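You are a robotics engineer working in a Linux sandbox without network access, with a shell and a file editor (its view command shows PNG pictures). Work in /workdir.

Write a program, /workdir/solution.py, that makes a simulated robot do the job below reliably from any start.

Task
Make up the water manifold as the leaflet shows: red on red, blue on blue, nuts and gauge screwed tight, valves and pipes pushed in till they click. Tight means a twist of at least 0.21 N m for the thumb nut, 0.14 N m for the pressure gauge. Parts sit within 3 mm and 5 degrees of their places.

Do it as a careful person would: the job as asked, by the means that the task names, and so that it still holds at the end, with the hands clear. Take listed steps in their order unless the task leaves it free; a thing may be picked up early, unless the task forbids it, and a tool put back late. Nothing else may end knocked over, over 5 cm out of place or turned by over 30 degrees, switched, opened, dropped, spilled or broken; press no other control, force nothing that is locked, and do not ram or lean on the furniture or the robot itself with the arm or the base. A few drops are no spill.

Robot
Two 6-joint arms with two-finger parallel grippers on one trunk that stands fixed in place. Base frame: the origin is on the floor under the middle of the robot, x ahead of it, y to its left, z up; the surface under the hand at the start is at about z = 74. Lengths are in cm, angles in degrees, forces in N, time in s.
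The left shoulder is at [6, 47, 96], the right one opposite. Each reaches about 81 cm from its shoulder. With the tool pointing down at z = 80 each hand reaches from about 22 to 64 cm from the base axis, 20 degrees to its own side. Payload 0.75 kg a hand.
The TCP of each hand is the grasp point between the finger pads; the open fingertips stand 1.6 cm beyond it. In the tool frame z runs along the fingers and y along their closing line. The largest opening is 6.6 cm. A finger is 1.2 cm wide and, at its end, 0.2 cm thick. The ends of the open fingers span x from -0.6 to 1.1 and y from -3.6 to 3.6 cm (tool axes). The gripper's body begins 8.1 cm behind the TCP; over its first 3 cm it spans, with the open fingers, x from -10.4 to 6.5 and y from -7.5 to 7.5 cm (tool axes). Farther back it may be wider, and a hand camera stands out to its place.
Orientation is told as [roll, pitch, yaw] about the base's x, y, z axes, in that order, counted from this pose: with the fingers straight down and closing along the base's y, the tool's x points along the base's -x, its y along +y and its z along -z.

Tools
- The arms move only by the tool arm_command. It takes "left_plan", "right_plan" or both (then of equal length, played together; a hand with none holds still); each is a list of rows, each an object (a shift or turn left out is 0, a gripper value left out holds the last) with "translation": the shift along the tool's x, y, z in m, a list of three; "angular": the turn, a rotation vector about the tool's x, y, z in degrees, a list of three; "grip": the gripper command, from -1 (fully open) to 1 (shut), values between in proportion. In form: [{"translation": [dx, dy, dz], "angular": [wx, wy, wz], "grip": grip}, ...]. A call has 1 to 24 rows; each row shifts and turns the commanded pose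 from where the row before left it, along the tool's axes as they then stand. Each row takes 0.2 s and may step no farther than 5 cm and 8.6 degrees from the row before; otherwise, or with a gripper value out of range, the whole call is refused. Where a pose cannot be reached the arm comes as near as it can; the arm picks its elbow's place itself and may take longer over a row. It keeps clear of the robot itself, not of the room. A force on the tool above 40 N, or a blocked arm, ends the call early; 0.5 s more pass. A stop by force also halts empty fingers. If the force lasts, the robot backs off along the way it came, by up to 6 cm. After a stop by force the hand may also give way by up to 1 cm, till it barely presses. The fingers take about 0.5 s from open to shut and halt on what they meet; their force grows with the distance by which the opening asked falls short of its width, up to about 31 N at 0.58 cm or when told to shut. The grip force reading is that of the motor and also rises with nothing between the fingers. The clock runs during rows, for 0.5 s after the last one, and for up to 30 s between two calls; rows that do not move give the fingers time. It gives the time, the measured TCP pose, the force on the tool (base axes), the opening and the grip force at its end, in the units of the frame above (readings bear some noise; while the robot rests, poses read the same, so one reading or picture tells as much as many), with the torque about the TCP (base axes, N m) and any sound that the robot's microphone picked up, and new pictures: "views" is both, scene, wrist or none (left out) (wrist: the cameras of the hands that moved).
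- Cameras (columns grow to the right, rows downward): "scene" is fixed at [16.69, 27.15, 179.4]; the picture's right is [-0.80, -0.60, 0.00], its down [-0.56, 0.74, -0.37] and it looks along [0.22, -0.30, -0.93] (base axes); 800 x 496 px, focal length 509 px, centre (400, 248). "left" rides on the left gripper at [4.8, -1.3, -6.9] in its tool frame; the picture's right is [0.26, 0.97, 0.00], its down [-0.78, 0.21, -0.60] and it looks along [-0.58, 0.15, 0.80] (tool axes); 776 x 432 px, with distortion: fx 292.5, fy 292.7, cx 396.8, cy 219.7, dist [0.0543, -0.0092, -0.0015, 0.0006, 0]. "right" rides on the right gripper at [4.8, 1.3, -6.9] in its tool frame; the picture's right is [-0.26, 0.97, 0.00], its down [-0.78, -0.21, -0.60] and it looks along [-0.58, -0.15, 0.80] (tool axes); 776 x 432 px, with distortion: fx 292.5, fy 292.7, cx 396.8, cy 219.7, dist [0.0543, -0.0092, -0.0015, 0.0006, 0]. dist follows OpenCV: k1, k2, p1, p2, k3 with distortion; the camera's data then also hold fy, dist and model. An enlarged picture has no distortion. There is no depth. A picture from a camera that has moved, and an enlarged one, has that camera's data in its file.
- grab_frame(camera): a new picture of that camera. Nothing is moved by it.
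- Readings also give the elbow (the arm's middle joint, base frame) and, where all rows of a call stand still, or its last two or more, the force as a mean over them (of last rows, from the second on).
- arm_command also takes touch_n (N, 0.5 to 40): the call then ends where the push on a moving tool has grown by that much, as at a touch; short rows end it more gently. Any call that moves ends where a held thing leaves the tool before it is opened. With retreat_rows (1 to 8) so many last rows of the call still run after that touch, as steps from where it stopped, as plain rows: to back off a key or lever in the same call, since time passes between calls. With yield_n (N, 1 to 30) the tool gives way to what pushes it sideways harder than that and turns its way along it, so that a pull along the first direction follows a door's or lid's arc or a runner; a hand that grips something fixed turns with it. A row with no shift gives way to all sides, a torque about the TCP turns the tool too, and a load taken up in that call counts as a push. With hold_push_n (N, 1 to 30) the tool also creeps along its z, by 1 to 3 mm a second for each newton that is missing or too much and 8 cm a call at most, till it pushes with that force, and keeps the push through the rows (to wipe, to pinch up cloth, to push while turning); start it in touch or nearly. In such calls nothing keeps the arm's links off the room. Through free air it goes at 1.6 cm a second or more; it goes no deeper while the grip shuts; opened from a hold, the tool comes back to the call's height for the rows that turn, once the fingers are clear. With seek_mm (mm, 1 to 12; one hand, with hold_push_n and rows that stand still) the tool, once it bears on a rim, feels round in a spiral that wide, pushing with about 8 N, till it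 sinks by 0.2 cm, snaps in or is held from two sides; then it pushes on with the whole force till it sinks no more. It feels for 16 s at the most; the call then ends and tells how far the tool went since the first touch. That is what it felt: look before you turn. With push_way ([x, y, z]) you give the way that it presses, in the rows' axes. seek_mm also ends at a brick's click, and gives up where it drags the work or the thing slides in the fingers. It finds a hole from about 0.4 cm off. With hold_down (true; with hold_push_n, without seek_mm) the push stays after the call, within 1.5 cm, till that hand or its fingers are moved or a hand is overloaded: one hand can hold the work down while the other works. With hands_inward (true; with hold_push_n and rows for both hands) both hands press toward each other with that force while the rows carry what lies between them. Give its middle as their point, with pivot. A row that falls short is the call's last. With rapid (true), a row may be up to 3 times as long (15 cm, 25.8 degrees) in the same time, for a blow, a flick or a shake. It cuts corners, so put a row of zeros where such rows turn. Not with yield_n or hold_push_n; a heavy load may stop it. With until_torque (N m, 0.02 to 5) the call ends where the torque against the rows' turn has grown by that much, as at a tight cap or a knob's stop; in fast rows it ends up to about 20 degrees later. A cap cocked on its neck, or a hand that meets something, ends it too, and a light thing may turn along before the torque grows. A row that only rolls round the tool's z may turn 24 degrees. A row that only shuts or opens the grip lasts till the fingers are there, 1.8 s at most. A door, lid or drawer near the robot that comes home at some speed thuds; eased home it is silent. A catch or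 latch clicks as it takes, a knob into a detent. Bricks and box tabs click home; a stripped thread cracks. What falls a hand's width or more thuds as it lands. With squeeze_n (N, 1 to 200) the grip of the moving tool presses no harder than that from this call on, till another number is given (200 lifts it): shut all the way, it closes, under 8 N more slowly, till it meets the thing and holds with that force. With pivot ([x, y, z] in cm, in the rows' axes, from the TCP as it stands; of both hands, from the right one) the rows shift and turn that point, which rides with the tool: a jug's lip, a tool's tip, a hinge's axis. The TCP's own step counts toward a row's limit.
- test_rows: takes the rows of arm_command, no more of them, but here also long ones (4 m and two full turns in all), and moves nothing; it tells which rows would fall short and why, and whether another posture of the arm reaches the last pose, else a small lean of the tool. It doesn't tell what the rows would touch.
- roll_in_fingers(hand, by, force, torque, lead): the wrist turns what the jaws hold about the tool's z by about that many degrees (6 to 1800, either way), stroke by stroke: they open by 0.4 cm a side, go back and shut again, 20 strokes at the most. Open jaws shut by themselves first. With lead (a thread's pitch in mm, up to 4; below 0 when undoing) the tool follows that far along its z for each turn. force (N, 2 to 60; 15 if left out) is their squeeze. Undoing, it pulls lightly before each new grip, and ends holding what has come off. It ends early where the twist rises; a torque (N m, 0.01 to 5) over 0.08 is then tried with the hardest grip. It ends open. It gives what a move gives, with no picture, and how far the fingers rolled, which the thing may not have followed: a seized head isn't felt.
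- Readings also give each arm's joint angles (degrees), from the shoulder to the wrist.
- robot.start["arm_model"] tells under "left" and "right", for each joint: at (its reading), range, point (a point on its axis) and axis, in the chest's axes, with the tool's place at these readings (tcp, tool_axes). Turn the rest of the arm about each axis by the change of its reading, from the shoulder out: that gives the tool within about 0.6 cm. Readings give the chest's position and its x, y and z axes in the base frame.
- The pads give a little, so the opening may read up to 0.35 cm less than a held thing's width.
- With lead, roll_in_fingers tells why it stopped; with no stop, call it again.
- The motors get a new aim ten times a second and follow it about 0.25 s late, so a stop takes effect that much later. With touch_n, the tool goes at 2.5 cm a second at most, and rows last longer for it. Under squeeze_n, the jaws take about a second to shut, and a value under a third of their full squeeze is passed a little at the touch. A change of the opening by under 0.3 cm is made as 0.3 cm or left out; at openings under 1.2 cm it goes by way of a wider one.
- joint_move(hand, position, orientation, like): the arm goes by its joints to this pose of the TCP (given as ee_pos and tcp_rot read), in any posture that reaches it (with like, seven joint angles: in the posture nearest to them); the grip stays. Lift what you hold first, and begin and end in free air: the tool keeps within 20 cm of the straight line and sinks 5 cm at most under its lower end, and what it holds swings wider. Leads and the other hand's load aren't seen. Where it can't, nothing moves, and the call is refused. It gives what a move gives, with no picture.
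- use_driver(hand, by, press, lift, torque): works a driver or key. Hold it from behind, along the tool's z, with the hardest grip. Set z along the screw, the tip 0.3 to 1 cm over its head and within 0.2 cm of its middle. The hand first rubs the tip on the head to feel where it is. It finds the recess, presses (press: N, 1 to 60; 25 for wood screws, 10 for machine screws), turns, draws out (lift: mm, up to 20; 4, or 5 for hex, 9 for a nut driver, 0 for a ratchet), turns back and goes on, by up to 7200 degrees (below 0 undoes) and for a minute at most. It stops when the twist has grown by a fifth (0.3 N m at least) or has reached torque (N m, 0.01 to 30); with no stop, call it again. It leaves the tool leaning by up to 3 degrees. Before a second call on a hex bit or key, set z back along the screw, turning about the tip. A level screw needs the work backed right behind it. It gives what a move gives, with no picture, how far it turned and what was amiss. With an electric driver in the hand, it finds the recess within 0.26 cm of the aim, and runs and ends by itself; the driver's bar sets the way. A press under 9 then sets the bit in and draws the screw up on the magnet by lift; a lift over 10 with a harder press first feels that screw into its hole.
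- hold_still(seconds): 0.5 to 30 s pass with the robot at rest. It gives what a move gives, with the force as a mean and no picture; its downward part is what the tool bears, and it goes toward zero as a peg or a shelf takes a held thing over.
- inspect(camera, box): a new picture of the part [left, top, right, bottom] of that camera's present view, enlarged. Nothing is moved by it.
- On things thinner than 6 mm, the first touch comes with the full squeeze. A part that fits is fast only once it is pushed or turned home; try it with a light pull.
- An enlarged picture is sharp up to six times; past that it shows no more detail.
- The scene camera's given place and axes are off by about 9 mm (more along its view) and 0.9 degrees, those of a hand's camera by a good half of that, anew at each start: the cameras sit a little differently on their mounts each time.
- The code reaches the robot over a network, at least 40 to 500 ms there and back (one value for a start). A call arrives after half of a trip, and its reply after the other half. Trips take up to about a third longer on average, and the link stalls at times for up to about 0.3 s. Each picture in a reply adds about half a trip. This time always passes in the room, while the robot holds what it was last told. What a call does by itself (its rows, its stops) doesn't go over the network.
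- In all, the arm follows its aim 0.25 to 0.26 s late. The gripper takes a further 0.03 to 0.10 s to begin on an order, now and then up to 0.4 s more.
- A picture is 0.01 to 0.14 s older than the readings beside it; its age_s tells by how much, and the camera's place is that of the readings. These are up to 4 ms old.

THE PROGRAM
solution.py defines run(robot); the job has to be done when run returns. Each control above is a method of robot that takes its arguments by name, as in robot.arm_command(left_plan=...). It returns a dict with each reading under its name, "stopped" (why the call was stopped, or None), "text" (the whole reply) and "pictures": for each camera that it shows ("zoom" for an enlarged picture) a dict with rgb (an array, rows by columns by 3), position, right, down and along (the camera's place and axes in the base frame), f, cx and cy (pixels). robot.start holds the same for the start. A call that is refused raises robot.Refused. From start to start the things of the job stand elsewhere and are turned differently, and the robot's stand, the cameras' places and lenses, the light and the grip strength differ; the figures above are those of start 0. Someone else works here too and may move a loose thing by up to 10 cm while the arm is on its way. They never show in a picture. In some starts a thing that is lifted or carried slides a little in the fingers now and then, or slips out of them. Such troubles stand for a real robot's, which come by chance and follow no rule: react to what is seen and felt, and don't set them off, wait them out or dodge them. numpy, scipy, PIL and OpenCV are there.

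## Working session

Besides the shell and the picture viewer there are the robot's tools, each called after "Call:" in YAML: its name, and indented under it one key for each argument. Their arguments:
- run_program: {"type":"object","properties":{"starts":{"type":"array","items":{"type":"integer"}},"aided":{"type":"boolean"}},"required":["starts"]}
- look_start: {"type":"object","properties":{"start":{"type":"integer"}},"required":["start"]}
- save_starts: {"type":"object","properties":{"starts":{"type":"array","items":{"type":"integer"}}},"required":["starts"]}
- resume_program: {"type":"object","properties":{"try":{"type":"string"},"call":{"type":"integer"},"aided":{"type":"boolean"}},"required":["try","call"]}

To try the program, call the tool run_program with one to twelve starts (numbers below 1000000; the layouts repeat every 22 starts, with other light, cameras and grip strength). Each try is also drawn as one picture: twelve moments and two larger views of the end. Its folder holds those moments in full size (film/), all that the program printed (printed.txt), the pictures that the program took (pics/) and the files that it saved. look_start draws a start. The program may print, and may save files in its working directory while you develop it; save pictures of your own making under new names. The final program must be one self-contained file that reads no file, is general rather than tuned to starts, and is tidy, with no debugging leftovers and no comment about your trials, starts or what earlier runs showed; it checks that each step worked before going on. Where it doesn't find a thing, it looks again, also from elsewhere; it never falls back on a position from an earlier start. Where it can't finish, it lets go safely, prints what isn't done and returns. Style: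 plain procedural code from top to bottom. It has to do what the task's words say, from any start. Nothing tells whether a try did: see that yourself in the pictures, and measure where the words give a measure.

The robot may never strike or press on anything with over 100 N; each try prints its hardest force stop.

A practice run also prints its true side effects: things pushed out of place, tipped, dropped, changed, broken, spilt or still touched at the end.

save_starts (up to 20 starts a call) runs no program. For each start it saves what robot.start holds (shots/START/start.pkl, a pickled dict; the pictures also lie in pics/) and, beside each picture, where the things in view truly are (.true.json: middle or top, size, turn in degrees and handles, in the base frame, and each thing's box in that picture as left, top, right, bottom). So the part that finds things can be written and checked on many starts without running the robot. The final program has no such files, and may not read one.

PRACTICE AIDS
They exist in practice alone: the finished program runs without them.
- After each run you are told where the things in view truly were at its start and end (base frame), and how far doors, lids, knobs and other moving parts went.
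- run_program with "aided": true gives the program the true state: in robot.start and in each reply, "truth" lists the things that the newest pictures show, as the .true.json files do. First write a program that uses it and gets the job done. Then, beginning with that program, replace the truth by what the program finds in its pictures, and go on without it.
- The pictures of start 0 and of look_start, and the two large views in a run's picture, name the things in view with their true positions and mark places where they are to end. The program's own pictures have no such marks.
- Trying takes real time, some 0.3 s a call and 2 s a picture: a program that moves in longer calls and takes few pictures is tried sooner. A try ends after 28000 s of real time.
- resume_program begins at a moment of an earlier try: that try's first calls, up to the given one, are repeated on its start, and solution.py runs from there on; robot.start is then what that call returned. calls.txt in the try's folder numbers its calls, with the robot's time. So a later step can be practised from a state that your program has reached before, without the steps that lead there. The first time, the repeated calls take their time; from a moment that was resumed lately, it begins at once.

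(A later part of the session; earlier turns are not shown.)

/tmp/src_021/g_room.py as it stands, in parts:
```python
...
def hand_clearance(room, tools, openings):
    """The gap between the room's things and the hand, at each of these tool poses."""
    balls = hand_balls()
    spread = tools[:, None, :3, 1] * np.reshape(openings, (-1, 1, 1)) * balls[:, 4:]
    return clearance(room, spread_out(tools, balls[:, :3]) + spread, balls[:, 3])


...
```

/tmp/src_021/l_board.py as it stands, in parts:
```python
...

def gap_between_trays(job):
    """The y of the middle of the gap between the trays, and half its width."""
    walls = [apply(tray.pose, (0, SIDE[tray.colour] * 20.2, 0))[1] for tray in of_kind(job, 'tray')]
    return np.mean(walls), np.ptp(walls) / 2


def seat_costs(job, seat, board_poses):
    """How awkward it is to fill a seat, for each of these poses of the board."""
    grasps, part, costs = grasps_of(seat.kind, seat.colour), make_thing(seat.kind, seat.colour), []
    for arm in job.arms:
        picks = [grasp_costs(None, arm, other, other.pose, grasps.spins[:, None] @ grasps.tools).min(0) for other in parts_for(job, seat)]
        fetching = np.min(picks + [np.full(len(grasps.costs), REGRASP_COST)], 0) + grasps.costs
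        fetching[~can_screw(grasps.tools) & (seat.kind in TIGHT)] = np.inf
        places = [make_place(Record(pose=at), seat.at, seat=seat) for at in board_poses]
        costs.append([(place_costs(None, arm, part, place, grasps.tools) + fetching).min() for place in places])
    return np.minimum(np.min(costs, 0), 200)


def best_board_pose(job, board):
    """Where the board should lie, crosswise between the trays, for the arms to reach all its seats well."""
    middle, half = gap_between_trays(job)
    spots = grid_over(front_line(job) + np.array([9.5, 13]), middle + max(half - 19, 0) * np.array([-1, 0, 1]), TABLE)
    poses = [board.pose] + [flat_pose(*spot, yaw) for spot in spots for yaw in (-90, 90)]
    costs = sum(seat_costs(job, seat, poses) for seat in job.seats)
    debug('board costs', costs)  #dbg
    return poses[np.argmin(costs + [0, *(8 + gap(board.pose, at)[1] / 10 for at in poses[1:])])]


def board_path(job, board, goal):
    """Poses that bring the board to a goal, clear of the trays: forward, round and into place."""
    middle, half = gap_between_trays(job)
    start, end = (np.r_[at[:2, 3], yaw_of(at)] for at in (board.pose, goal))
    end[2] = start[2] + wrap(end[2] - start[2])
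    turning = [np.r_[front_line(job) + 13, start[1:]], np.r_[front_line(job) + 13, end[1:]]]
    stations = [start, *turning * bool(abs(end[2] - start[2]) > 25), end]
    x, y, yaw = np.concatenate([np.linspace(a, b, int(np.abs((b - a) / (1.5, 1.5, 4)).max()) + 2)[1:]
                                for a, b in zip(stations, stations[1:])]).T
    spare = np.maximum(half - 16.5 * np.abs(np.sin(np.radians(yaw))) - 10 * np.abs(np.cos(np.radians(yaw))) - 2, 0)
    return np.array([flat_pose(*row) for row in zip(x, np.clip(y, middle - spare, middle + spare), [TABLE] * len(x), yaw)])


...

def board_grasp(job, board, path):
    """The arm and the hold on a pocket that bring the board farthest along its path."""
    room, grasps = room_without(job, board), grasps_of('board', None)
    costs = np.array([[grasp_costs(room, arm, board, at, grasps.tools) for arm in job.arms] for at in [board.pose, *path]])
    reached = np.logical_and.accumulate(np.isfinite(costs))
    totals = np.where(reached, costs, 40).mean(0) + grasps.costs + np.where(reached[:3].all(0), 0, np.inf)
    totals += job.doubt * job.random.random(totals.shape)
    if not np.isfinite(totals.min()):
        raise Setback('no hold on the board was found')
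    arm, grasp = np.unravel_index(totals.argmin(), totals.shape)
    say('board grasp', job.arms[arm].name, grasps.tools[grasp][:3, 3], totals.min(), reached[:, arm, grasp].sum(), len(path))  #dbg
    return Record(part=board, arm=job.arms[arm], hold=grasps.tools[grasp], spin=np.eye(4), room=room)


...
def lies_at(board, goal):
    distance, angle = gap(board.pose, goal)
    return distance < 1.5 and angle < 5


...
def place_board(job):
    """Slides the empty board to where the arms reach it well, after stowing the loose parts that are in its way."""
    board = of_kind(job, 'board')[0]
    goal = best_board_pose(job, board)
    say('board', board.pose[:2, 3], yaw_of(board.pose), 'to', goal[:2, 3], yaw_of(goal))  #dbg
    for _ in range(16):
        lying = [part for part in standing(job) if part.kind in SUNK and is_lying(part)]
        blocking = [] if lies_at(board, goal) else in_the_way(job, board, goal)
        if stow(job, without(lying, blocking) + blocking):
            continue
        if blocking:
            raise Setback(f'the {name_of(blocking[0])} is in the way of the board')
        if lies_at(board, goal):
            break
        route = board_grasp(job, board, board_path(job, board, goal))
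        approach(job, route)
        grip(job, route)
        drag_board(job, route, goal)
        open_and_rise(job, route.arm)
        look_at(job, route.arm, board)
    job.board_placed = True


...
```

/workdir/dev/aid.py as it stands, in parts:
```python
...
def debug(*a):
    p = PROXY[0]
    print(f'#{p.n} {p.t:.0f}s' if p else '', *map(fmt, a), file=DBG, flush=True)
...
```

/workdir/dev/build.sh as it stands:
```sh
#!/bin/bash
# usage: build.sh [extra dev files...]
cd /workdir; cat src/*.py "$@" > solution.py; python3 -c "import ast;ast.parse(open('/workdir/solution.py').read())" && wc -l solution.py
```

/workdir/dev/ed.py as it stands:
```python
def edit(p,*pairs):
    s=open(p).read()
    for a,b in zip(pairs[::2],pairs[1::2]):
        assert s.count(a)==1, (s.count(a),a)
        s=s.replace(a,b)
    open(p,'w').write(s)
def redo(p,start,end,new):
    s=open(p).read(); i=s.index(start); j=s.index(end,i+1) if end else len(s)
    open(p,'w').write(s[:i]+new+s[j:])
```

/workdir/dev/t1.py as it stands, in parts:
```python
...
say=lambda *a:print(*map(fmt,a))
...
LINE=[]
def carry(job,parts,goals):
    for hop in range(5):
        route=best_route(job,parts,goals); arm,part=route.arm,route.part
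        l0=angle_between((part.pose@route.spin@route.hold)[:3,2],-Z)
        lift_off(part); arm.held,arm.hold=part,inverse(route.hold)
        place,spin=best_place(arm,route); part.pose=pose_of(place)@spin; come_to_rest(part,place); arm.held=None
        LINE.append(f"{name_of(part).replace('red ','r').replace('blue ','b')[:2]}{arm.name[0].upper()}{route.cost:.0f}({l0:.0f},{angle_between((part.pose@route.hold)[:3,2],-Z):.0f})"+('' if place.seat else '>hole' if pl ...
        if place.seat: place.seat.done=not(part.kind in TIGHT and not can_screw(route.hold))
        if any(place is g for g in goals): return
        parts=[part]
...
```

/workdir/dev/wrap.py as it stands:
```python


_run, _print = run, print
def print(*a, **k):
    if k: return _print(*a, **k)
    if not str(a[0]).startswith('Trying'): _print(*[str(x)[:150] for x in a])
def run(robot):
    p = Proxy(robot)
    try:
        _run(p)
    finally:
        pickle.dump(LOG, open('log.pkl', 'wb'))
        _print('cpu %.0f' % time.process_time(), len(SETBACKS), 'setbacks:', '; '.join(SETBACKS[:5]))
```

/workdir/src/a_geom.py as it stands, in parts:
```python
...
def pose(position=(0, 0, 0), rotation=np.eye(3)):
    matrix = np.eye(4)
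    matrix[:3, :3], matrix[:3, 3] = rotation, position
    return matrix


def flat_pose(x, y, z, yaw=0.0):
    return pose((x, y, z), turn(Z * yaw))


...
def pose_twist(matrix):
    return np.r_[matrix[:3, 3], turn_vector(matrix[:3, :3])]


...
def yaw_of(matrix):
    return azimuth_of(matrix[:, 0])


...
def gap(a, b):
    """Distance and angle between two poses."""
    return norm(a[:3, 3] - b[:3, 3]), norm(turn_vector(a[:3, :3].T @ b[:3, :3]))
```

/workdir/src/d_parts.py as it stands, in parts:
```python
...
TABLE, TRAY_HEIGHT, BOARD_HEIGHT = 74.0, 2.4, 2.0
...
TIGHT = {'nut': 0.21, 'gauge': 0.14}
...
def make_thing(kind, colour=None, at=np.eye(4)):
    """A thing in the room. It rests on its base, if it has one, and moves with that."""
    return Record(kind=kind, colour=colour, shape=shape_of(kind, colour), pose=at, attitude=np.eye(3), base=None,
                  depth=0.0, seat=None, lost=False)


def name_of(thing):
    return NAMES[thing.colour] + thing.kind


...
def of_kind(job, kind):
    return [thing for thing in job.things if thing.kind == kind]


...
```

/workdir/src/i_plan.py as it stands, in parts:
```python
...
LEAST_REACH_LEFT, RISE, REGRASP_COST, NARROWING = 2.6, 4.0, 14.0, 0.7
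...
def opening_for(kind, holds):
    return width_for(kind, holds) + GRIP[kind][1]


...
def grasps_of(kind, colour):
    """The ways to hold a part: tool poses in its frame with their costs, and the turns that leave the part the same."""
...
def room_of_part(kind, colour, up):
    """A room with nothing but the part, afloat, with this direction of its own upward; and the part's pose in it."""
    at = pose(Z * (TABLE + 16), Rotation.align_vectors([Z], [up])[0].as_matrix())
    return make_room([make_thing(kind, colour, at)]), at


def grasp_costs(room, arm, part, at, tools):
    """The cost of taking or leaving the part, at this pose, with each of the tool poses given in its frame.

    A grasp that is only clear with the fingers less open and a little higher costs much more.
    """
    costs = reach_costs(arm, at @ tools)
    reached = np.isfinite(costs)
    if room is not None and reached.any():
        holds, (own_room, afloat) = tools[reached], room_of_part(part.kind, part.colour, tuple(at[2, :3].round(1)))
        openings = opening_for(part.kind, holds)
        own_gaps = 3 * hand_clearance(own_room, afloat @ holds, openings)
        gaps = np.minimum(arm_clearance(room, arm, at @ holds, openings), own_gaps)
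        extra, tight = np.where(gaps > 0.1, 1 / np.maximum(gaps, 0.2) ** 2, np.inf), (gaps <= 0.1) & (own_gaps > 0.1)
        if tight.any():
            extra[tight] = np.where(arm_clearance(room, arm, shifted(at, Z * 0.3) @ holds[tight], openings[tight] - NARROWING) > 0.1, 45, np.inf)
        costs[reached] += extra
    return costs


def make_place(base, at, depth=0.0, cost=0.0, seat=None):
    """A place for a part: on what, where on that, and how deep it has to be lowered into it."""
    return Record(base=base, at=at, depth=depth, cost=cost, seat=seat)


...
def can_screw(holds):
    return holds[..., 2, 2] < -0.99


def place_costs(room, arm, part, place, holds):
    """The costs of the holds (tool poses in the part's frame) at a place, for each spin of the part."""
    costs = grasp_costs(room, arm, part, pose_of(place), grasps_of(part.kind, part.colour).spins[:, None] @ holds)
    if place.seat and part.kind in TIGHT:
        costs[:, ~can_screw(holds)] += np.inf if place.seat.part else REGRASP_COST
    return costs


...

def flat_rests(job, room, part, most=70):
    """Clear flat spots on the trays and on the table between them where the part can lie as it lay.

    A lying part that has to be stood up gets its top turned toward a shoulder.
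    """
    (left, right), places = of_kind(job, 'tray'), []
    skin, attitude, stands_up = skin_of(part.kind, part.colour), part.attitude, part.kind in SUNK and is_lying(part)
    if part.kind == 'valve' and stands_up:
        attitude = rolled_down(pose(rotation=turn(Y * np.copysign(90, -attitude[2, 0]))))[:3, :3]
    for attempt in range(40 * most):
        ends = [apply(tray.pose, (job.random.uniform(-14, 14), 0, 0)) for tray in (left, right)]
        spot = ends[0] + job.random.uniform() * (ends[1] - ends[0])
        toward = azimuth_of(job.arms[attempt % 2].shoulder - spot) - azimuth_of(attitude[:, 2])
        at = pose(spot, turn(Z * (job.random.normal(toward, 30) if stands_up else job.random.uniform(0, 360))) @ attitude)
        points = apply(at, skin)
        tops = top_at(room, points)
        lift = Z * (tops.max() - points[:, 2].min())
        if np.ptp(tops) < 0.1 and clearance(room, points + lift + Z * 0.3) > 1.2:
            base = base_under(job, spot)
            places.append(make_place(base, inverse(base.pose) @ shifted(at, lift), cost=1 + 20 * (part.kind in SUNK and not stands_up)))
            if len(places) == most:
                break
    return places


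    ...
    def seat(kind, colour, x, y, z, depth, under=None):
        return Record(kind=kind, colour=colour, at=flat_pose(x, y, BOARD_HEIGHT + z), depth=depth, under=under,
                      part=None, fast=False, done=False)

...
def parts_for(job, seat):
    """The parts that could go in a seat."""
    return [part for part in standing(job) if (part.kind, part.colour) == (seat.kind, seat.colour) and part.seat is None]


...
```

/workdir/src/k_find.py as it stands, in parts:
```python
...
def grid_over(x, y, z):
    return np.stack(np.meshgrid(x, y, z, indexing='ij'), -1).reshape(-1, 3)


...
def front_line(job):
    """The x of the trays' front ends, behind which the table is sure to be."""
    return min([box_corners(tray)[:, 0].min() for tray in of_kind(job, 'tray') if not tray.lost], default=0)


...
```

```bash
cd /workdir && python3 - <<'E'
import sys; sys.path.insert(0,'dev')
from ed import edit, redo
edit('src/i_plan.py',"""def grasp_costs(room, arm, part, at, tools):""",'''def own_clearance(part, at, holds):
    """The gap between a part at this pose and the open hand, at each of these tool poses in its frame."""
    room, afloat = room_of_part(part.kind, part.colour, tuple(at[2, :3].round(1)))
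    return hand_clearance(room, afloat @ holds, opening_for(part.kind, holds))


def grasp_costs(room, arm, part, at, tools):''',
"""        holds, (own_room, afloat) = tools[reached], room_of_part(part.kind, part.colour, tuple(at[2, :3].round(1)))
        openings = opening_for(part.kind, holds)
        own_gaps = 3 * hand_clearance(own_room, afloat @ holds, openings)
""","""        holds = tools[reached]
        openings, own_gaps = opening_for(part.kind, holds), 3 * own_clearance(part, at, holds)
""",
"def flat_rests(job, room, part, most=70):","def flat_rests(job, room, part):",
"    (left, right), places = of_kind(job, 'tray'), []\n    skin,","    (left, right), places, random = of_kind(job, 'tray'), [], np.random.default_rng(job.doubt)\n    most = 80 + 20 * job.doubt\n    skin,",
"(job.random.uniform(-14, 14), 0, 0)","(random.uniform(-14, 14), 0, 0)","+ job.random.uniform() *","+ random.uniform() *",
"(job.random.normal(toward, 30) if stands_up else job.random.uniform(0, 360))","(random.normal(toward, 30) if stands_up else random.uniform(0, 360))")
redo('src/l_board.py','def seat_costs(','def board_path(','''def seat_costs(job, seat, board_poses):
    """How awkward it is to fill a seat, for each of these poses of the board."""
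    grasps, part = grasps_of(seat.kind, seat.colour), make_thing(seat.kind, seat.colour)
    clear = own_clearance(part, np.eye(4), grasps.tools) > 0.04
    holds, places = grasps.tools[clear], [make_place(Record(pose=at), seat.at, seat=seat) for at in board_poses]
    placing = np.array([[place_costs(None, arm, part, place, holds).min(0) for arm in job.arms] for place in places])
    picks = [[grasp_costs(None, arm, other, other.pose, grasps.spins[:, None] @ holds).min(0) for arm in job.arms]
             for other in parts_for(job, seat)]
    fetching = np.min(picks + [np.full(placing.shape[1:], REGRASP_COST * (1.5 if seat.kind in ('valve', 'pipe') else 4))], 0)
    costs = (placing + fetching + grasps.costs[clear]).min((1, 2))
    return np.minimum(costs + (placing[..., can_screw(holds)].min((1, 2)) if seat.kind in TIGHT else 0), 200)


def best_board_pose(job, board):
    """Where the board should lie, crosswise between the trays, for the arms to reach all its seats well."""
    middle, half = gap_between_trays(job)
    spots = grid_over(front_line(job) + np.array([8.5, 11]), middle + max(half - 17.7, 0) * np.linspace(-1, 1, 5), TABLE)
    poses = [board.pose] + [flat_pose(*spot, yaw) for spot in spots for yaw in (-90, 90)]
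    costs = sum(seat_costs(job, seat, poses) for seat in job.seats)
    debug('board costs', costs[0], costs[1:].reshape(2, 5, 2).transpose(2, 0, 1).reshape(2, -1).round(0))  #dbg
    return poses[np.argmin(costs + [0, *(10 + gap(board.pose, at)[1] / 6 for at in poses[1:])])]


''')
edit('src/l_board.py',"np.abs(np.cos(np.radians(yaw))) - 2, 0)","np.abs(np.cos(np.radians(yaw))) - 1.2, 0)",
"""def board_grasp(job, board, path):""",'''def twist_needed(path, points):
    """The share of the board's friction that a hand at each of these points of it must overcome by twisting."""
    x, y, _, _, _, spin = np.array([pose_twist(inverse(a) @ b) for a, b in zip(path, path[1:])]).T[..., None]
    spin = np.radians(spin) * FRICTION_RADIUS
    return np.abs(spin - (points[:, 0] * y - points[:, 1] * x) / FRICTION_RADIUS) / (norm([x, y, spin], axis=0) + 1e-6)


def board_grasp(job, board, path):''',
"""    totals += job.doubt * job.random.random(totals.shape)
""","""    totals += 12 * twist_needed([board.pose, *path[:6]], grasps.tools[:, :3, 3]).mean(0) + job.doubt * job.random.random(totals.shape)
""",
"reached[:3].all(0)","reached[:2].all(0)",
"return distance < 1.5 and angle < 5","return distance < 0.8 and angle < 3",
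"def gap_between_trays(job):","FRICTION_RADIUS = 14.0\n\n\ndef gap_between_trays(job):",
"""    goal = best_board_pose(job, board)
    say('board', board.pose[:2, 3], yaw_of(board.pose), 'to', goal[:2, 3], yaw_of(goal))  #dbg
    for _ in range(16):
""","""    for _ in range(24):
        goal = best_board_pose(job, board)
        say('board', board.pose[:2, 3], yaw_of(board.pose), 'to', goal[:2, 3], yaw_of(goal))  #dbg
""")
edit('dev/t1.py',"        LINE.append(f\"{name_of(part)","        g=grasps_of(part.kind,part.colour); i=np.abs(g.tools-route.hold).sum((1,2)).argmin(); e='E'*bool(part.kind=='valve' and g.costs[i]==25)\n        LINE.append(e+f\"{name_of(part)")
E
(python3 dev/t1.py 23 24 25 26 27 > /tmp/c2a.txt 2>&1 &  python3 dev/t1.py 28 29 30 31 32 > /tmp/c2b.txt 2>&1; wait); cat /tmp/c2a.txt /tmp/c2b.txt | cut -c1-520
```

```text
== 23 [42.64  9.99] -1 -> [37.21  5.27] 90 gap [ 7.6  20.03] front 28.7
bvR37(15,14)>flat bvR6(50,40)>hole ErvL45(2,90)>hole EbvR47(5,1)>flat bvR6(40,50)>hole ErvL49(14,14)>flat rvL7(40,50)>hole EbvR50(4,1)>flat bvR9(50,40)>hole BOARDR(0) rhL0(10,10) bhR1(20,20) baR3(10,10) baL2(20,20) nuR15(10,10) regripR1 nuL1(0,0) gaR15(20,20) regripR0 rvL1(20,20) rvL1(10,10) bvR1(10,10) rvL1(0,0) bvR2(20,20) bvR8(30,30) rpL1(20,20) rpL1(10,10) bpR1(20,20) rpL1(0,0) bpR3(30,30) bpR12(60,60) 112s
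== 24 [50.9   1.45] -95 -> [36.85  0.25] -90 gap [ 1.88 20.95] front 28.4
rvL16(42,50)>hole BOARDL(0) bhR1(14,14) rhL0(0,0) baR2(10,10) baL3(10,10) nuR3(0,0) nuL1(0,0) gaR17(40,40) regripL0 bvR1(20,20) bvR4(30,30) bvR1(10,10) rvL1(10,10) rvL1(0,0) rvL3(20,20) bpR1(20,20) bpR4(30,30) bpR1(10,10) rpL1(20,20) rpL1(0,0) rpL5(30,30) 34s
== 25 [47.73 15.23] -91 -> [35.59 13.52] 90 gap [14.97 20.59] front 27.1
EbvR51(1,1)>flat bvL10(40,50)>hole BOARDL(0) rhL0(0,0) bhR5(30,30) baR3(30,30) baL2(20,20) nuR15(20,20) regripL3 nuL0(0,0) gaR29(50,50) regripL0 rvL1(0,0) rvL1(0,0) bvR5(20,20) rvL1(10,10) bvL2(19,20) bvL5(30,30) rpL1(0,0) rpL1(0,0) bpR2(30,30) rpL1(20,20) bpR9(40,40) bpL4(40,40) 36s
== 26 [44.28 18.87] 13 -> [36.54 15.03] 90 gap [17.39 20.06] front 28.0
bvL5(33,40)>hole BOARDL(0) rhL0(0,0) bhR21(30,30) baR3(30,30) baL2(20,20) nuR16(30,30) regripL1 nuL0(0,0) gaR19(40,40) regripL0 rvL1(0,0) rvL1(0,0) bvL4(29,30) rvL1(10,10) bvL1(20,20) bvL7(29,30) rpL1(0,0) rpL1(0,0) bpR3(40,40) rpL1(10,10) bpR16(0,0)>hole bpL1(20,20) bpL4(40,40) 29s
== 27 [49.4  -4.75] -85 -> [36.72 -2.08] -90 gap [-5.8  21.43] front 28.2
rvL40(42,40)>flat rvL17(60,30)>hole BOARDR(10) bhR1(14,14) rhL0(10,10) baL3(10,10) baR2(10,10) nuL15(10,10) regripL1 nuR1(0,0) gaR17(30,30) regripL1 bvR2(20,20) bvR1(10,10) rvL1(0,0) bvR1(1,0) rvL2(20,20) rvL5(20,20) bpR2(30,30) bpR1(20,20) rpL1(10,10) bpR1(0,0) rpL2(20,20) rpL7(30,30) 30s
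== 28 [49.22  8.4 ] -163 -> [41.53  7.15] 90 gap [11.2  21.75] front 33.0
rvL18(16,75)>hole rvL34(8,4)>flat rvL6(50,40)>hole BOARDL(0) rhL1(14,14) bhR3(20,20) baR4(30,30) baL2(10,10) nuR16(30,30) regripR2 nuL15(20,20) regripL1 gaR20(40,40) regripR2 rvL1(20,20) rvL1(10,10) bvR7(10,10) rvL1(0,0) bvR7(30,30) bvR19(10,10)>hole bvL5(40,40) rpL2(20,20) rpL1(10,10) bpR2(20,20) rpL1(10,10) bpR5(40,40) bpR20(0,0)>hole bpL5(40,40) 44s
== 29 [46.36 -0.33] -91 -> [35.14 -1.69] -90 gap [ 2.67 22.06] front 26.6
bvR18(50,40)>hole BOARDL(10) bhR0(10,10) rhL0(10,10) baL2(10,10) baR2(10,10) nuL2(0,0) nuR1(0,0) gaR16(30,30) regripL0 bvR2(20,20) bvR1(10,10) rvL1(0,0) bvR1(0,0) rvL2(10,10) rvL4(20,20) bpR2(20,20) bpR1(10,10) rpL1(10,10) bpR1(0,0) rpL1(20,20) rpL5(30,30) 26s
== 30 [42.76  5.86] 89 -> [36.11  1.97] 90 gap [ 5.46 21.18] front 27.6
BOARDL(0) rhL1(10,10) bhR0(10,10) baR2(10,10) baL2(10,10) nuR5(0,0) nuL2(0,0) gaR15(20,20) regripR0 rvL1(20,20) rvL1(10,10) bvR1(1,0) rvL1(1,0) bvR1(20,20) bvR3(30,30) rpL2(30,30) rpL1(10,10) bpR1(10,10) rpL1(0,0) bpR2(21,20) bpR6(30,30) 23s
== 31 [48.21  4.29] -90 -> [36.04  3.3 ] -90 gap [ 6.63 21.03] front 27.5
rvL7(31,60)>hole bvR10(40,50)>hole BOARDR(0) bhR1(22,22) rhL0(0,0) baR2(10,10) baL2(10,10) nuR3(0,0) nuL5(0,0) gaR19(40,40) regripL0 bvR2(20,20) bvR1(10,10) bvR4(30,30) rvL1(0,0) rvL2(20,20) rvL1(0,0) bpR2(20,20) bpR1(10,10) bpR5(50,50) rpL1(10,10) rpL2(20,20) rpL1(0,0) 42s
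== 32 [47.77 -4.24] -90 -> [36.3  -2.04] -90 gap [-3.53 20.69] front 27.8
ErvL50(14,14)>flat rvL6(31,60)>hole EbvR50(3,1)>flat bvR9(40,50)>hole BOARDL(0) bhR1(14,14) rhL0(10,10) baL2(10,10) baR1(10,10) nuL2(0,0) nuR1(0,0) gaR17(30,30) regripL1 bvR2(20,20) bvR1(10,10) rvL1(0,0) bvR1(0,0) rvL2(20,20) rvL3(30,30) bpR2(30,30) bpR1(10,10) rpL1(10,10) bpR1(0,0) rpL1(20,20) rpL6(30,30) 46s
```

```bash
cd /workdir && dev/build.sh dev/aid.py dev/wrap.py && python3 -m pyflakes solution.py 2>&1 | head; cp -r src /tmp/src_022
```

```text
2356 solution.py
python3.13: No module named pyflakes
```

Call:
run_program:
  starts: [23,25,26,28,29,30,32]
  aided: true

```text
start 23: the program ran to its end; ended at 1127 s after 661 calls; force stops 0; side effects: none; picture: runs/022_start23/film.png
truly, at the start (base frame, cm): manifold backboard middle [43.9, 8.6, 78.3], turned 0.0 degrees; hot header middle [47.8, 46.5, 79.4], turned -1.0 degrees; clamp bar middle [54.7, 34.9, 77.0], turned -1.0 degrees; cold header middle [47.2, -34.0, 79.4], turned 0.0 degrees; clamp bar middle [54.2, -22.5, 77.0], turned 0.0 degrees; shutoff valve middle [34.3, 29.6, 78.2], turned -91.0 degrees; branch pipe middle [35.0, 36.6, 79.3], turned -91.0 degrees; shutoff valve middle [50.2, 24.2, 75.2], turned 75.0 degrees; branch pipe middle [41.5, 36.5, 79.3], turned -91.0 degrees; shutoff valve middle [34.9, 24.2, 75.1], turned 95.0 degrees; branch pipe middle [48.0, 36.5, 79.3], turned -91.0 degrees; thumb nut middle [61.0, 37.3, 77.2], turned -91.0 degrees; shutoff valve middle [41.3, -10.1, 75.1], turned 73.0 degrees; branch pipe middle [34.5, -24.0, 79.3], turned -90.0 degrees; shutoff valve middle [30.7, -11.8, 75.2], turned -100.0 degrees; branch pipe middle [41.0, -24.0, 79.3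], turned -90.0 degrees
truly, at the end (base frame, cm): manifold backboard middle [38.9, 4.2, 78.3], turned 92.0 degrees; hot header middle [46.2, 41.6, 78.6], turned 1.0 degrees; clamp bar middle [54.7, 34.9, 77.0], turned 0.0 degrees; cold header middle [33.3, 4.7, 79.0], turned 93.0 degrees; clamp bar middle [54.3, -22.8, 77.0], turned 1.0 degrees; shutoff valve middle [34.4, 29.6, 78.2], turned -91.0 degrees; branch pipe middle [35.0, 36.6, 79.3], turned -91.0 degrees; shutoff valve middle [47.6, 29.9, 78.2], turned -134.0 degrees; branch pipe middle [41.5, 36.5, 79.3], turned -91.0 degrees; shutoff valve middle [40.9, 29.6, 78.2], turned -90.0 degrees; branch pipe middle [48.0, 36.5, 79.3], turned -91.0 degrees; thumb nut middle [61.0, 37.3, 77.2], turned -91.0 degrees; shutoff valve middle [41.6, -17.6, 78.2], turned 92.0 degrees; branch pipe middle [34.6, -24.7, 79.3], turned -89.0 degrees; shutoff valve middle [35.0, -17.3, 78.2], turned 137.0 degrees; branch pipe middle [41.1, -24.6, 79.3], turned -89.0 degrees
Not done: red header, bar, bar, nut, nut, gauge, red valve, red valve, red valve, blue valve, blue valve, blue valve, red pipe, red pipe, red pipe, bl
cpu 311 13 setbacks: #41 the fingers missed the blue valve; #88 the fingers missed the blue valve; #256 the red valve slipped out of the fingers; #327 the red valve did not go in; #577 the red header is not where it was

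start 25: the program ran to its end; ended at 1302 s after 812 calls; force stops 0; side effects: none; picture: runs/022_start25/film.png
truly, at the start (base frame, cm): manifold backboard middle [48.6, 15.4, 78.3], turned -91.0 degrees; hot header middle [46.4, 55.8, 79.4], turned -4.0 degrees; clamp bar middle [52.6, 43.8, 77.0], turned -4.0 degrees; cold header middle [45.1, -25.6, 79.4], turned -3.0 degrees; clamp bar middle [52.8, -14.5, 77.0], turned -3.0 degrees; shutoff valve middle [31.9, 39.8, 78.2], turned -94.0 degrees; branch pipe middle [33.0, 46.7, 79.3], turned -94.0 degrees; shutoff valve middle [38.4, 39.3, 78.2], turned -94.0 degrees; branch pipe middle [39.5, 46.2, 79.3], turned -94.0 degrees; shutoff valve middle [44.9, 38.8, 78.2], turned -94.0 degrees; branch pipe middle [46.0, 45.8, 79.3], turned -94.0 degrees; thumb nut middle [59.0, 45.8, 77.2], turned -94.0 degrees; shutoff valve middle [32.8, -7.8, 78.2], turned -93.0 degrees; branch pipe middle [33.0, -14.9, 79.3], turned -93.0 degrees; shutoff valve middle [39.3, -8.2, 78.2], turned -93.0 degrees; branch pipe middle [39.5, -15.2, 79.3], turned -93.0 degrees
truly, at the end (base frame, cm): manifold backboard middle [38.1, 13.8, 78.3], turned 90.0 degrees; hot header middle [43.5, 14.5, 79.0], turned 90.0 degrees; clamp bar middle [38.1, 26.6, 80.8], turned 90.0 degrees; cold header middle [32.6, 14.5, 79.0], turned 90.0 degrees; clamp bar middle [38.2, 1.1, 80.8], turned -90.0 degrees; shutoff valve middle [32.6, 41.4, 78.2], turned -94.0 degrees; branch pipe middle [33.7, 48.4, 79.3], turned -94.0 degrees; shutoff valve middle [39.1, 40.9, 78.2], turned -94.0 degrees; branch pipe middle [40.2, 47.8, 79.3], turned -94.0 degrees; shutoff valve middle [45.5, 40.4, 78.2], turned -95.0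 degrees; branch pipe middle [46.7, 47.3, 79.3], turned -95.0 degrees; thumb nut middle [37.3, 22.9, 76.8], turned -142.0 degrees; shutoff valve middle [32.8, -7.8, 78.2], turned -93.0 degrees; branch pipe middle [33.0, -14.9, 79.3], turned -93.0 degrees; shutoff valve middle [39.3, -8.2, 78.2], turned -93.0 degrees; branch pipe middle [39.5, -15.2, 79.3], turned -93.0 degrees
Not done: nut, gauge, red valve, red valve, red valve, blue valve, blue valve, blue valve, red pipe, red pipe, red pipe, blue pipe, blue pipe, blue pi
cpu 157 10 setbacks: #305 no way to carry the blue header was found; #577 the nut is not where it was; #605 the nut is not where it was; #634 the nut is not where it was; #707 the nut did not go in

start 26: the program ran to its end; ended at 1875 s after 934 calls; force stops 5, the hardest at 52 N; side effects: none; picture: runs/022_start26/film.png
truly, at the start (base frame, cm): manifold backboard middle [44.8, 17.7, 78.3], turned 12.0 degrees; hot header middle [46.9, 56.3, 79.4], turned -4.0 degrees; clamp bar middle [53.1, 44.3, 77.0], turned -4.0 degrees; cold header middle [47.2, -24.0, 79.4], turned 0.0 degrees; clamp bar middle [54.2, -12.5, 77.0], turned 0.0 degrees; shutoff valve middle [32.4, 40.3, 78.2], turned -94.0 degrees; branch pipe middle [33.5, 47.2, 79.3], turned -94.0 degrees; shutoff valve middle [38.9, 39.8, 78.2], turned -94.0 degrees; branch pipe middle [40.0, 46.7, 79.3], turned -94.0 degrees; shutoff valve middle [45.4, 39.3, 78.2], turned -94.0 degrees; branch pipe middle [46.5, 46.3, 79.3], turned -94.0 degrees; thumb nut middle [59.5, 46.3, 77.2], turned -94.0 degrees; shutoff valve middle [31.2, 0.3, 76.4], turned 10.0 degrees; branch pipe middle [34.5, -14.0, 79.3], turned -90.0 degrees; shutoff valve middle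 [40.4, -7.0, 78.2], turned -90.0 degrees; branch pipe middle [41.0, -14.0, 79.3], turned -90.0 degrees
truly, at the end (base frame, cm): manifold backboard middle [49.5, -12.6, 79.8], turned 115.0 degrees; hot header middle [54.2, -9.6, 79.9], turned 115.0 degrees; clamp bar middle [44.3, -0.9, 81.6], turned 115.0 degrees; cold header middle [44.3, -14.2, 80.9], turned 115.0 degrees; clamp bar middle [55.1, -23.9, 82.8], turned -65.0 degrees; shutoff valve middle [32.3, 40.5, 78.2], turned -94.0 degrees; branch pipe middle [33.5, 47.4, 79.3], turned -94.0 degrees; shutoff valve middle [38.8, 40.0, 78.2], turned -94.0 degrees; branch pipe middle [40.0, 46.9, 79.3], turned -94.0 degrees; shutoff valve middle [45.3, 39.5, 78.2], turned -94.0 degrees; branch pipe middle [46.4, 46.4, 79.3], turned -94.0 degrees; thumb nut middle [44.3, -0.7, 83.1], turned 143.0 degrees; shutoff valve middle [35.5, -16.0, 78.2], turned 46.0 degrees; branch pipe middle [30.8, -21.1, 79.3], turned -123.0 degrees; shutoff valve middle [39.5, -19.3, 78.2], turned -113.0 degrees; branch pipe middle [35.9, -25.0, 79.3], turned -126.0 degrees
Not done: gauge, red valve, red valve, red valve, blue valve, blue valve, blue valve, red pipe, red pipe, red pipe, blue pipe, blue pipe, blue pipe
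cpu 203 13 setbacks: #126 the red header slipped out of the fingers; #178 no way to carry the blue header was found; #483 the nut is not home; #527 the nut is not where it was; #773 the gauge did not go in

start 28: the program ran to its end; ended at 1859 s after 1210 calls; force stops 4, the hardest at 40 N; side effects: none; picture: runs/022_start28/film.png
truly, at the start (base frame, cm): manifold backboard middle [50.0, 8.2, 78.3], turned -163.0 degrees; hot header middle [52.3, 52.9, 79.4], turned 0.0 degrees; clamp bar middle [59.4, 41.4, 77.0], turned 0.0 degrees; cold header middle [50.8, -30.9, 79.4], turned -1.0 degrees; clamp bar middle [58.0, -19.6, 77.0], turned -1.0 degrees; shutoff valve middle [56.7, 28.0, 75.1], turned -91.0 degrees; branch pipe middle [39.7, 42.8, 79.3], turned -90.0 degrees; shutoff valve middle [40.7, 28.6, 75.1], turned 122.0 degrees; branch pipe middle [46.2, 42.9, 79.3], turned -90.0 degrees; shutoff valve middle [52.1, 35.9, 78.2], turned -90.0 degrees; branch pipe middle [52.7, 42.9, 79.3], turned -90.0 degrees; thumb nut middle [65.7, 44.0, 77.2], turned -90.0 degrees; shutoff valve middle [37.9, -13.6, 78.2], turned -91.0 degrees; branch pipe middle [38.3, -20.6, 79.3], turned -91.0 degrees; shutoff valve middle [44.4, -13.8, 78.2], turned -91.0 degrees; branch pipe middle [44.8, -20.8, 79.3], turned -91.0 degrees
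truly, at the end (base frame, cm): manifold backboard middle [38.3, 1.2, 78.3], turned -70.0 degrees; hot header middle [33.4, -1.3, 79.0], turned -70.0 degrees; clamp bar middle [34.0, 13.2, 80.8], turned -70.0 degrees; cold header middle [43.7, 2.5, 79.0], turned -70.0 degrees; clamp bar middle [42.7, -10.8, 80.8], turned -71.0 degrees; shutoff valve middle [39.3, 36.2, 78.2], turned -133.0 degrees; branch pipe middle [39.7, 42.8, 79.3], turned -90.0 degrees; shutoff valve middle [45.7, 35.9, 78.2], turned -89.0 degrees; branch pipe middle [46.2, 42.9, 79.3], turned -90.0 degrees; shutoff valve middle [52.1, 35.9, 78.2], turned -90.0 degrees; branch pipe middle [52.7, 42.9, 79.3], turned -90.0 degrees; thumb nut middle [34.0, 13.2, 82.2], turned 14.0 degrees; shutoff valve middle [37.4, -20.8, 78.2], turned -81.0 degrees; branch pipe middle [39.0, -27.7, 79.3], turned -82.0 degrees; shutoff valve middle [43.8, -19.7, 78.2], turned -81.0 degrees; branch pipe middle [45.5, -26.6, 79.3], turned -81.0 degrees
Not done: gauge, red valve, red valve, red valve, blue valve, blue valve, blue valve, red pipe, red pipe, red pipe, blue pipe, blue pipe, blue pipe
cpu 211 15 setbacks: #70 the fingers missed the red valve; #98 the fingers missed the red valve; #349 the bar slipped out of the fingers; #463 the nut is not where it was; #690 the nut is not home

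start 29: the program ran to its end; ended at 554 s after 297 calls; force stops 0; side effects: none; picture: runs/022_start29/film.png
truly, at the start (base frame, cm): manifold backboard middle [47.7, -1.4, 78.3], turned -91.0 degrees; hot header middle [47.7, 43.8, 79.4], turned 5.0 degrees; clamp bar middle [55.6, 33.0, 77.0], turned 5.0 degrees; cold header middle [45.1, -40.6, 79.4], turned 0.0 degrees; clamp bar middle [52.0, -29.0, 77.0], turned 0.0 degrees; shutoff valve middle [35.9, 25.8, 78.2], turned -85.0 degrees; branch pipe middle [35.9, 32.8, 79.3], turned -85.0 degrees; shutoff valve middle [42.3, 26.3, 78.2], turned -85.0 degrees; branch pipe middle [42.4, 33.4, 79.3], turned -85.0 degrees; shutoff valve middle [48.8, 26.9, 78.2], turned -85.0 degrees; branch pipe middle [48.8, 33.9, 79.3], turned -85.0 degrees; thumb nut middle [61.7, 36.0, 77.2], turned -85.0 degrees; shutoff valve middle [31.7, -23.7, 78.2], turned -90.0 degrees; branch pipe middle [32.3, -30.7, 79.3], turned -90.0 degrees; shutoff valve middle [38.2, -23.6, 78.2], turned -90.0 degrees; branch pipe middle [38.8, -30.6, 79.3], turned -90.0 degrees
truly, at the end (base frame, cm): manifold backboard middle [47.7, -1.4, 78.3], turned -91.0 degrees; hot header middle [47.7, 43.8, 79.4], turned 5.0 degrees; clamp bar middle [55.6, 33.0, 77.0], turned 5.0 degrees; cold header middle [45.1, -40.6, 79.4], turned 0.0 degrees; clamp bar middle [52.0, -29.0, 77.0], turned 0.0 degrees; shutoff valve middle [35.9, 25.8, 78.2], turned -85.0 degrees; branch pipe middle [35.9, 32.8, 79.3], turned -85.0 degrees; shutoff valve middle [42.3, 26.3, 78.2], turned -85.0 degrees; branch pipe middle [42.4, 33.4, 79.3], turned -85.0 degrees; shutoff valve middle [48.8, 26.9, 78.2], turned -85.0 degrees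; branch pipe middle [48.8, 33.9, 79.3], turned -85.0 degrees; thumb nut middle [61.7, 36.0, 77.2], turned -85.0 degrees; shutoff valve middle [31.7, -23.7, 78.2], turned -90.0 degrees; branch pipe middle [32.3, -30.7, 79.3], turned -90.0 degrees; shutoff valve middle [38.2, -23.6, 78.2], turned -90.0 degrees; branch pipe middle [38.8, -30.6, 79.3], turned -90.0 degrees
Not done: red header, blue header, bar, bar, nut, nut, gauge, red valve, red valve, red valve, blue valve, blue valve, blue valve, red pipe, red pipe,
cpu 142 9 setbacks: #45 the fingers did not get round the blue valve; #74 the fingers did not get round the blue valve; #104 the fingers did not get round the blue valve; #136 the fingers did not get round the blue valve; #168 the fingers did not get round the blue valve

start 30: the program crashed; ended at 1526 s after 840 calls; force stops 0; side effects: mf red valve1 is still touched; picture: runs/022_start30/film.png
truly, at the start (base frame, cm): manifold backboard middle [43.2, 6.5, 78.3], turned 90.0 degrees; hot header middle [47.1, 47.5, 79.4], turned 4.0 degrees; clamp bar middle [54.9, 36.6, 77.0], turned 4.0 degrees; cold header middle [47.5, -35.0, 79.4], turned 6.0 degrees; clamp bar middle [53.1, -22.8, 77.0], turned 6.0 degrees; shutoff valve middle [35.0, 29.7, 78.2], turned -86.0 degrees; branch pipe middle [35.1, 36.7, 79.3], turned -86.0 degrees; shutoff valve middle [41.5, 30.1, 78.2], turned -86.0 degrees; branch pipe middle [41.6, 37.1, 79.3], turned -86.0 degrees; shutoff valve middle [48.0, 30.6, 78.2], turned -86.0 degrees; branch pipe middle [48.1, 37.6, 79.3], turned -86.0 degrees; thumb nut middle [61.0, 39.5, 77.2], turned -86.0 degrees; shutoff valve middle [32.4, -19.6, 78.2], turned -84.0 degrees; branch pipe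 middle [33.7, -26.5, 79.3], turned -84.0 degrees; shutoff valve middle [38.8, -18.9, 78.2], turned -84.0 degrees; branch pipe middle [40.2, -25.8, 79.3], turned -84.0 degrees
truly, at the end (base frame, cm): manifold backboard middle [36.8, 0.8, 78.3], turned 95.0 degrees; hot header middle [42.3, 1.9, 79.0], turned 95.0 degrees; clamp bar middle [35.7, 13.4, 80.8], turned -85.0 degrees; cold header middle [31.3, 1.0, 79.0], turned 95.0 degrees; clamp bar middle [37.9, -12.0, 80.8], turned 95.0 degrees; shutoff valve middle [35.0, 29.7, 78.2], turned -86.0 degrees; branch pipe middle [35.1, 36.7, 79.3], turned -86.0 degrees; shutoff valve middle [43.2, -1.6, 83.8], turned 94.0 degrees; branch pipe middle [41.6, 37.1, 79.3], turned -86.0 degrees; shutoff valve middle [48.0, 30.6, 78.2], turned -86.0 degrees; branch pipe middle [48.1, 37.6, 79.3], turned -86.0 degrees; thumb nut middle [35.7, 13.5, 82.2], turned 123.0 degrees; shutoff valve middle [32.4, -19.6, 78.2], turned -84.0 degrees; branch pipe middle [33.7, -26.5, 79.3], turned -84.0 degrees; shutoff valve middle [38.8, -18.9, 78.2], turned -84.0 degrees; branch pipe middle [40.2, -25.8, 79.3], turned -84.0 degrees
cpu 115 5 setbacks: #129 the bar is not home; #452 the gauge did not go in; #556 the gauge did not go in; #635 the gauge did not go in; #716 the gauge did not go in
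Traceback (most recent call last):
  File "solution.py", line 2353, in run
    _run(p)
    ~~~~^^^
  File "solution.py", line 2255, in run
    work(job)
    ~~~~^^^^^
  File "solution.py", line 2246, in work
    fill(job, seat)
    ~~~~^^^^^^^^^^^
  File "solution.py", line 1733, in fill
    carry(job, [seat.part] if seat.part else (job.doubt < 4 and part_for(job, seat)) or parts_for(job, seat), [place])
    ~~~~~^^^^^^^^^^^^^^^^^^^^^^^^^^^^^^^^^^^^^^^^^^^^^^^^^^^^^^^^^^^^^^^^^^^^^^^^^^^^^^^^^^^^^^^^^^^^^^^^^^^^^^^^^^^^^
  File "solution.py", line 1716, in carry
    put(job, route.arm, *choice)
    ~~~^^^^^^^^^^^^^^^^^^^^^^^^^
  File "solution.py", line 1705, in put
    finish(job, arm, place, spin)
    ~~~~~~^^^^^^^^^^^^^^^^^^^^^^^
  File "solution.py", line 1682, in finish
    make_fast(job, arm, place, spin)
    ~~~~~~~~~^^^^^^^^^^^^^^^^^^^^^^^
  File "solution.py", line 1670, in make_fast
    swivel(job, arm, place)
    ~~~~~~^^^^^^^^^^^^^^^^^
  File "solution.py", line 1602, in swivel
    look_at_place(job, arm, place)
    ~~~~~~~~~~~~~^^^^^^^^^^^^^^^^^
  File "solution.py", line 1490, in look_at_place
    view = look_at(job, arm, root_of(place.base), member=place.base.base and place.base) if place.depth else look(job, arm)
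           ~~~~~~~^^^^^^^^^^^^^^^^^^^^^^^^^^^^^^^^^^^^^^^^^^^^^^^^^^^^^^^^^^^^^^^^^^^^^^
  File "solution.py", line 1397, in look_at
    view = look(job, arm, [(other, widening * spread) for other, spread in focus])
  File "solution.py", line 917, in look
    group = [index_of(things, other) for other in group_of(job, thing)]
             ~~~~~~~~^^^^^^^^^^^^^^^
  File "solution.py", line 438, in index_of
    return next(index for index, other in enumerate(things) if other is thing)
StopIteration

start 32: the program crashed; ended at 1533 s after 735 calls; force stops 11, the hardest at 40 N; side effects: mf gauge is still touched; picture: runs/022_start32/film.png
truly, at the start (base frame, cm): manifold backboard middle [48.0, -4.0, 78.3], turned -90.0 degrees; hot header middle [45.1, 37.5, 79.4], turned 4.0 degrees; clamp bar middle [52.9, 26.5, 77.0], turned 4.0 degrees; cold header middle [46.6, -44.1, 79.4], turned -1.0 degrees; clamp bar middle [53.8, -32.7, 77.0], turned -1.0 degrees; shutoff valve middle [33.2, 14.4, 75.1], turned 95.0 degrees; branch pipe middle [33.2, 26.6, 79.3], turned -86.0 degrees; shutoff valve middle [39.6, 20.0, 78.2], turned -86.0 degrees; branch pipe middle [39.6, 27.1, 79.3], turned -86.0 degrees; shutoff valve middle [46.0, 20.5, 78.2], turned -86.0 degrees; branch pipe middle [46.1, 27.5, 79.3], turned -86.0 degrees; thumb nut middle [59.0, 29.5, 77.2], turned -86.0 degrees; shutoff valve middle [33.5, -26.9, 78.2], turned -91.0 degrees; branch pipe middle [34.0, -33.9, 79.3], turned -91.0 degrees; shutoff valve middle [32.2, -20.2, 75.1], turned 66.0 degrees; branch pipe middle [40.5, -34.0, 79.3], turned -91.0 degrees
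truly, at the end (base frame, cm): manifold backboard middle [32.6, -6.8, 78.3], turned -81.0 degrees; hot header middle [27.3, -8.4, 79.0], turned -81.0 degrees; clamp bar middle [30.6, 5.9, 80.8], turned -79.0 degrees; cold header middle [38.1, -6.5, 79.0], turned -81.0 degrees; clamp bar middle [34.6, -19.4, 80.8], turned -81.0 degrees; shutoff valve middle [33.3, 20.1, 78.2], turned -130.0 degrees; branch pipe middle [33.2, 26.6, 79.3], turned -86.0 degrees; shutoff valve middle [39.6, 20.0, 78.2], turned -86.0 degrees; branch pipe middle [39.7, 27.1, 79.3], turned -86.0 degrees; shutoff valve middle [46.0, 20.5, 78.2], turned -86.0 degrees; branch pipe middle [46.1, 27.5, 79.3], turned -86.0 degrees; thumb nut middle [30.5, 5.9, 82.2], turned -55.0 degrees; shutoff valve middle [33.5, -26.9, 78.2], turned -91.0 degrees; branch pipe middle [34.0, -33.9, 79.3], turned -91.0 degrees; shutoff valve middle [41.3, -27.0, 78.2], turned 90.0 degrees; branch pipe middle [40.5, -34.0, 79.3], turned -91.0 degrees
cpu 129 5 setbacks: #572 the gauge did not go in; #579 the blue tray is not where it was; #693 the gauge did not go in; #698 the arm was stopped on its way; #703 the arm was stopped on its way
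Traceback (most recent call last):
  File "solution.py", line 2353, in run
    _run(p)
    ~~~~^^^
  File "solution.py", line 2255, in run
    work(job)
    ~~~~^^^^^
  File "solution.py", line 2246, in work
    fill(job, seat)
    ~~~~^^^^^^^^^^^
  File "solution.py", line 1733, in fill
    carry(job, [seat.part] if seat.part else (job.doubt < 4 and part_for(job, seat)) or parts_for(job, seat), [place])
    ~~~~~^^^^^^^^^^^^^^^^^^^^^^^^^^^^^^^^^^^^^^^^^^^^^^^^^^^^^^^^^^^^^^^^^^^^^^^^^^^^^^^^^^^^^^^^^^^^^^^^^^^^^^^^^^^^^
  File "solution.py", line 1712, in carry
    lift(job, route.arm)
    ~~~~^^^^^^^^^^^^^^^^
  File "solution.py", line 1473, in lift
    arm.origin = make_place(part.base, inverse(part.base.pose) @ part.pose, part.depth)
                                               ^^^^^^^^^^^^^^
AttributeError: 'NoneType' object has no attribute 'pose'
```

```bash
cd /workdir
sed -n '/route gauge/,/SETBACK/p' runs/022_start30/debug.txt | grep -v "settle\| lag \|focus\|look \|check\|trial" | cut -c1-130 | head -60
```

```text
#392 717s == route gauge right 14.99 [ 58.09 -17.57  75.4 ] lean 20.25
#409 752s gripped 4.85 [-0.01  0.1   0.05  0.14 -0.01  0.21]
#411 754s held 212 1.00 [ 0.01  0.02  0.02 -0.02 -0.27 -0.02]
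#414 766s held 212 0.92 [-0.01  0.   -0.   -0.09 -0.83 -0.07]
#414 766s aim 0.95
#418 771s held 209 0.92 [ 0.    0.    0.   -0.09  0.37 -0.02]
#418 771s aim 0.12
#419 772s held 211 0.91 [ 0.    0.   -0.   -0.06  0.08 -0.02]
#419 772s aim 0.43
#421 775s held 211 0.97 [-0.   -0.    0.   -0.05 -0.11 -0.02]
#421 775s aim 0.04
#422 777s lower to 0.20 at 0.81 [-0.01  0.09  0.61  0.21  0.08  0.24] [-0.17  1.74  0.65  0.11 -1.16 -0.15]
#423 782s wiggle to 0.20 at 0.81 [-0.03  0.07  0.6   0.83 -0.19  0.08] [ 0.28  2.06 -0.55 -0.78  0.3   0.78]
#425 784s held 212 0.97 [ 0.01  0.    0.01 -0.05 -0.13 -0.03]
#425 784s aim 0.13
#427 787s lower to 0.20 at 0.78 [-0.    0.09  0.57  0.37 -0.03  0.51] [ 0.07  1.7   0.59 -0.13 -0.98  0.34]
#428 792s wiggle to 0.20 at 0.77 [-0.02  0.1   0.57  0.59 -0.14  0.09] [ 0.22  1.85 -0.34 -0.47  0.05  0.51]
#430 794s held 211 0.97 [-0.01 -0.   -0.01 -0.07  0.15 -0.03]
#430 794s aim 0.13
#433 798s lower to 0.20 at 0.79 [0.   0.07 0.59 0.19 0.08 0.52] [ 0.05  1.66  0.78  0.11 -1.28  0.1 ]
#434 803s wiggle to 0.20 at 0.79 [-0.01  0.06  0.58  0.71 -0.11  0.18] [ 0.31  1.93 -0.46 -0.72  0.06  0.88]
#436 805s held 210 0.97 [-0.    0.   -0.01 -0.07  0.24 -0.02]
#436 805s aim 0.15
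#438 808s lower to 0.20 at 0.81 [ 0.05  0.08  0.61  0.23 -0.16  0.62] [ 0.09  1.68  0.74  0.21 -1.1   0.19]
#439 813s wiggle to 0.20 at 0.81 [ 0.04  0.07  0.6   0.54 -0.26  0.4 ] [ 0.27  1.83 -0.27 -0.39 -0.1   0.83]
#441 815s held 212 0.96 [ 0.    0.    0.04 -0.06  0.31 -0.02]
#441 815s aim 0.08
#442 817s lower to 0.20 at 0.82 [ 0.05  0.08  0.61  0.57 -0.4   0.36] [ 0.06  1.9   0.3  -0.03 -0.41  0.26]
#443 822s wiggle to 0.20 at 0.80 [ 0.04  0.08  0.6   0.66 -0.21  0.43] [ 0.32  1.85 -0.28 -0.58 -0.07  1.04]
#445 824s held 211 0.96 [-0.04 -0.    0.01 -0.03  0.27 -0.01]
#445 824s aim 0.16
#450 830s lower to 0.20 at 0.90 [ 0.06  0.09  0.69  0.53 -0.39  0.5 ] [ 0.16  1.98  0.45  0.02 -0.64  0.35]
#451 835s wiggle to 0.20 at 0.89 [ 0.05  0.09  0.68  0.75 -0.32 -0.05] [ 0.26  2.09 -0.46 -0.46  0.21  0.47]
#452 836s == SETBACK the gauge did not go in
#503 908s == route gauge right 15.40 [ 58.06 -17.32  75.4 ] lean 19.93
#515 934s gripped 4.85 [-0.01  0.    0.06  0.03  0.12 -0.16]
#517 937s held 211 1.00 [ 0.01  0.01  0.02 -0.11 -0.23 -0.04]
#519 942s held 210 0.92 [-0.    0.   -0.   -0.27  0.03 -0.09]
#519 942s aim 0.87
#521 945s held 209 0.91 [ 0.    0.   -0.   -0.25  0.08 -0.09]
#521 945s aim 0.24
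#523 948s held 207 0.90 [-0.    0.   -0.   -0.18 -0.18 -0.08]
#523 948s aim 0.47
#525 950s held 208 0.90 [ 0.01  0.   -0.   -0.12  0.11 -0.03]
#525 950s aim 0.06
#526 952s lower to 0.20 at 0.83 [ 0.04  0.07  0.62 -0.11 -0.41 -0.11] [-0.37  2.27  0.6   0.11 -1.05 -0.02]
#527 957s wiggle to 0.20 at 0.84 [ 0.03  0.05  0.64  0.26 -0.47  0.54] [ 0.1   2.59 -0.27  0.3  -0.07  0.58]
#529 959s held 210 0.91 [-0.04 -0.    0.01 -0.15  0.37 -0.03]
#529 959s aim 0.37
#532 962s held 210 0.90 [-0.   -0.    0.   -0.09  0.03 -0.03]
#532 962s aim 0.04
#533 965s lower to 0.20 at 0.80 [-0.02  0.01  0.6  -0.18  0.06 -0.07] [-0.09  1.77  0.73 -0.52 -1.3   0.58]
#534 970s wiggle to 0.20 at 0.80 [-0.03 -0.    0.59  0.11 -0.4   0.66] [ 0.05  2.08 -0.46  0.27 -0.05  0.7 ]
#536 972s held 210 0.90 [-0.01 -0.   -0.01 -0.11  0.31 -0.02]
#536 972s aim 0.12
#539 976s lower to 0.20 at 0.77 [ 0.    0.02  0.57 -0.03 -0.07 -0.01] [-0.14  1.76  0.62 -0.38 -1.03  0.48]
#540 980s wiggle to 0.20 at 0.78 [-0.    0.03  0.58  0.06 -0.34  0.44] [ 0.06  1.91 -0.24  0.21 -0.24  0.58]
#542 982s held 207 0.90 [-0.02 -0.   -0.01 -0.1   0.31 -0.01]
#542 982s aim 0.08
#543 985s lower to 0.20 at 0.83 [-0.01  0.06  0.63 -0.06 -0.25 -0.08] [-0.29  1.76  0.68 -0.11 -1.13  0.15]
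```

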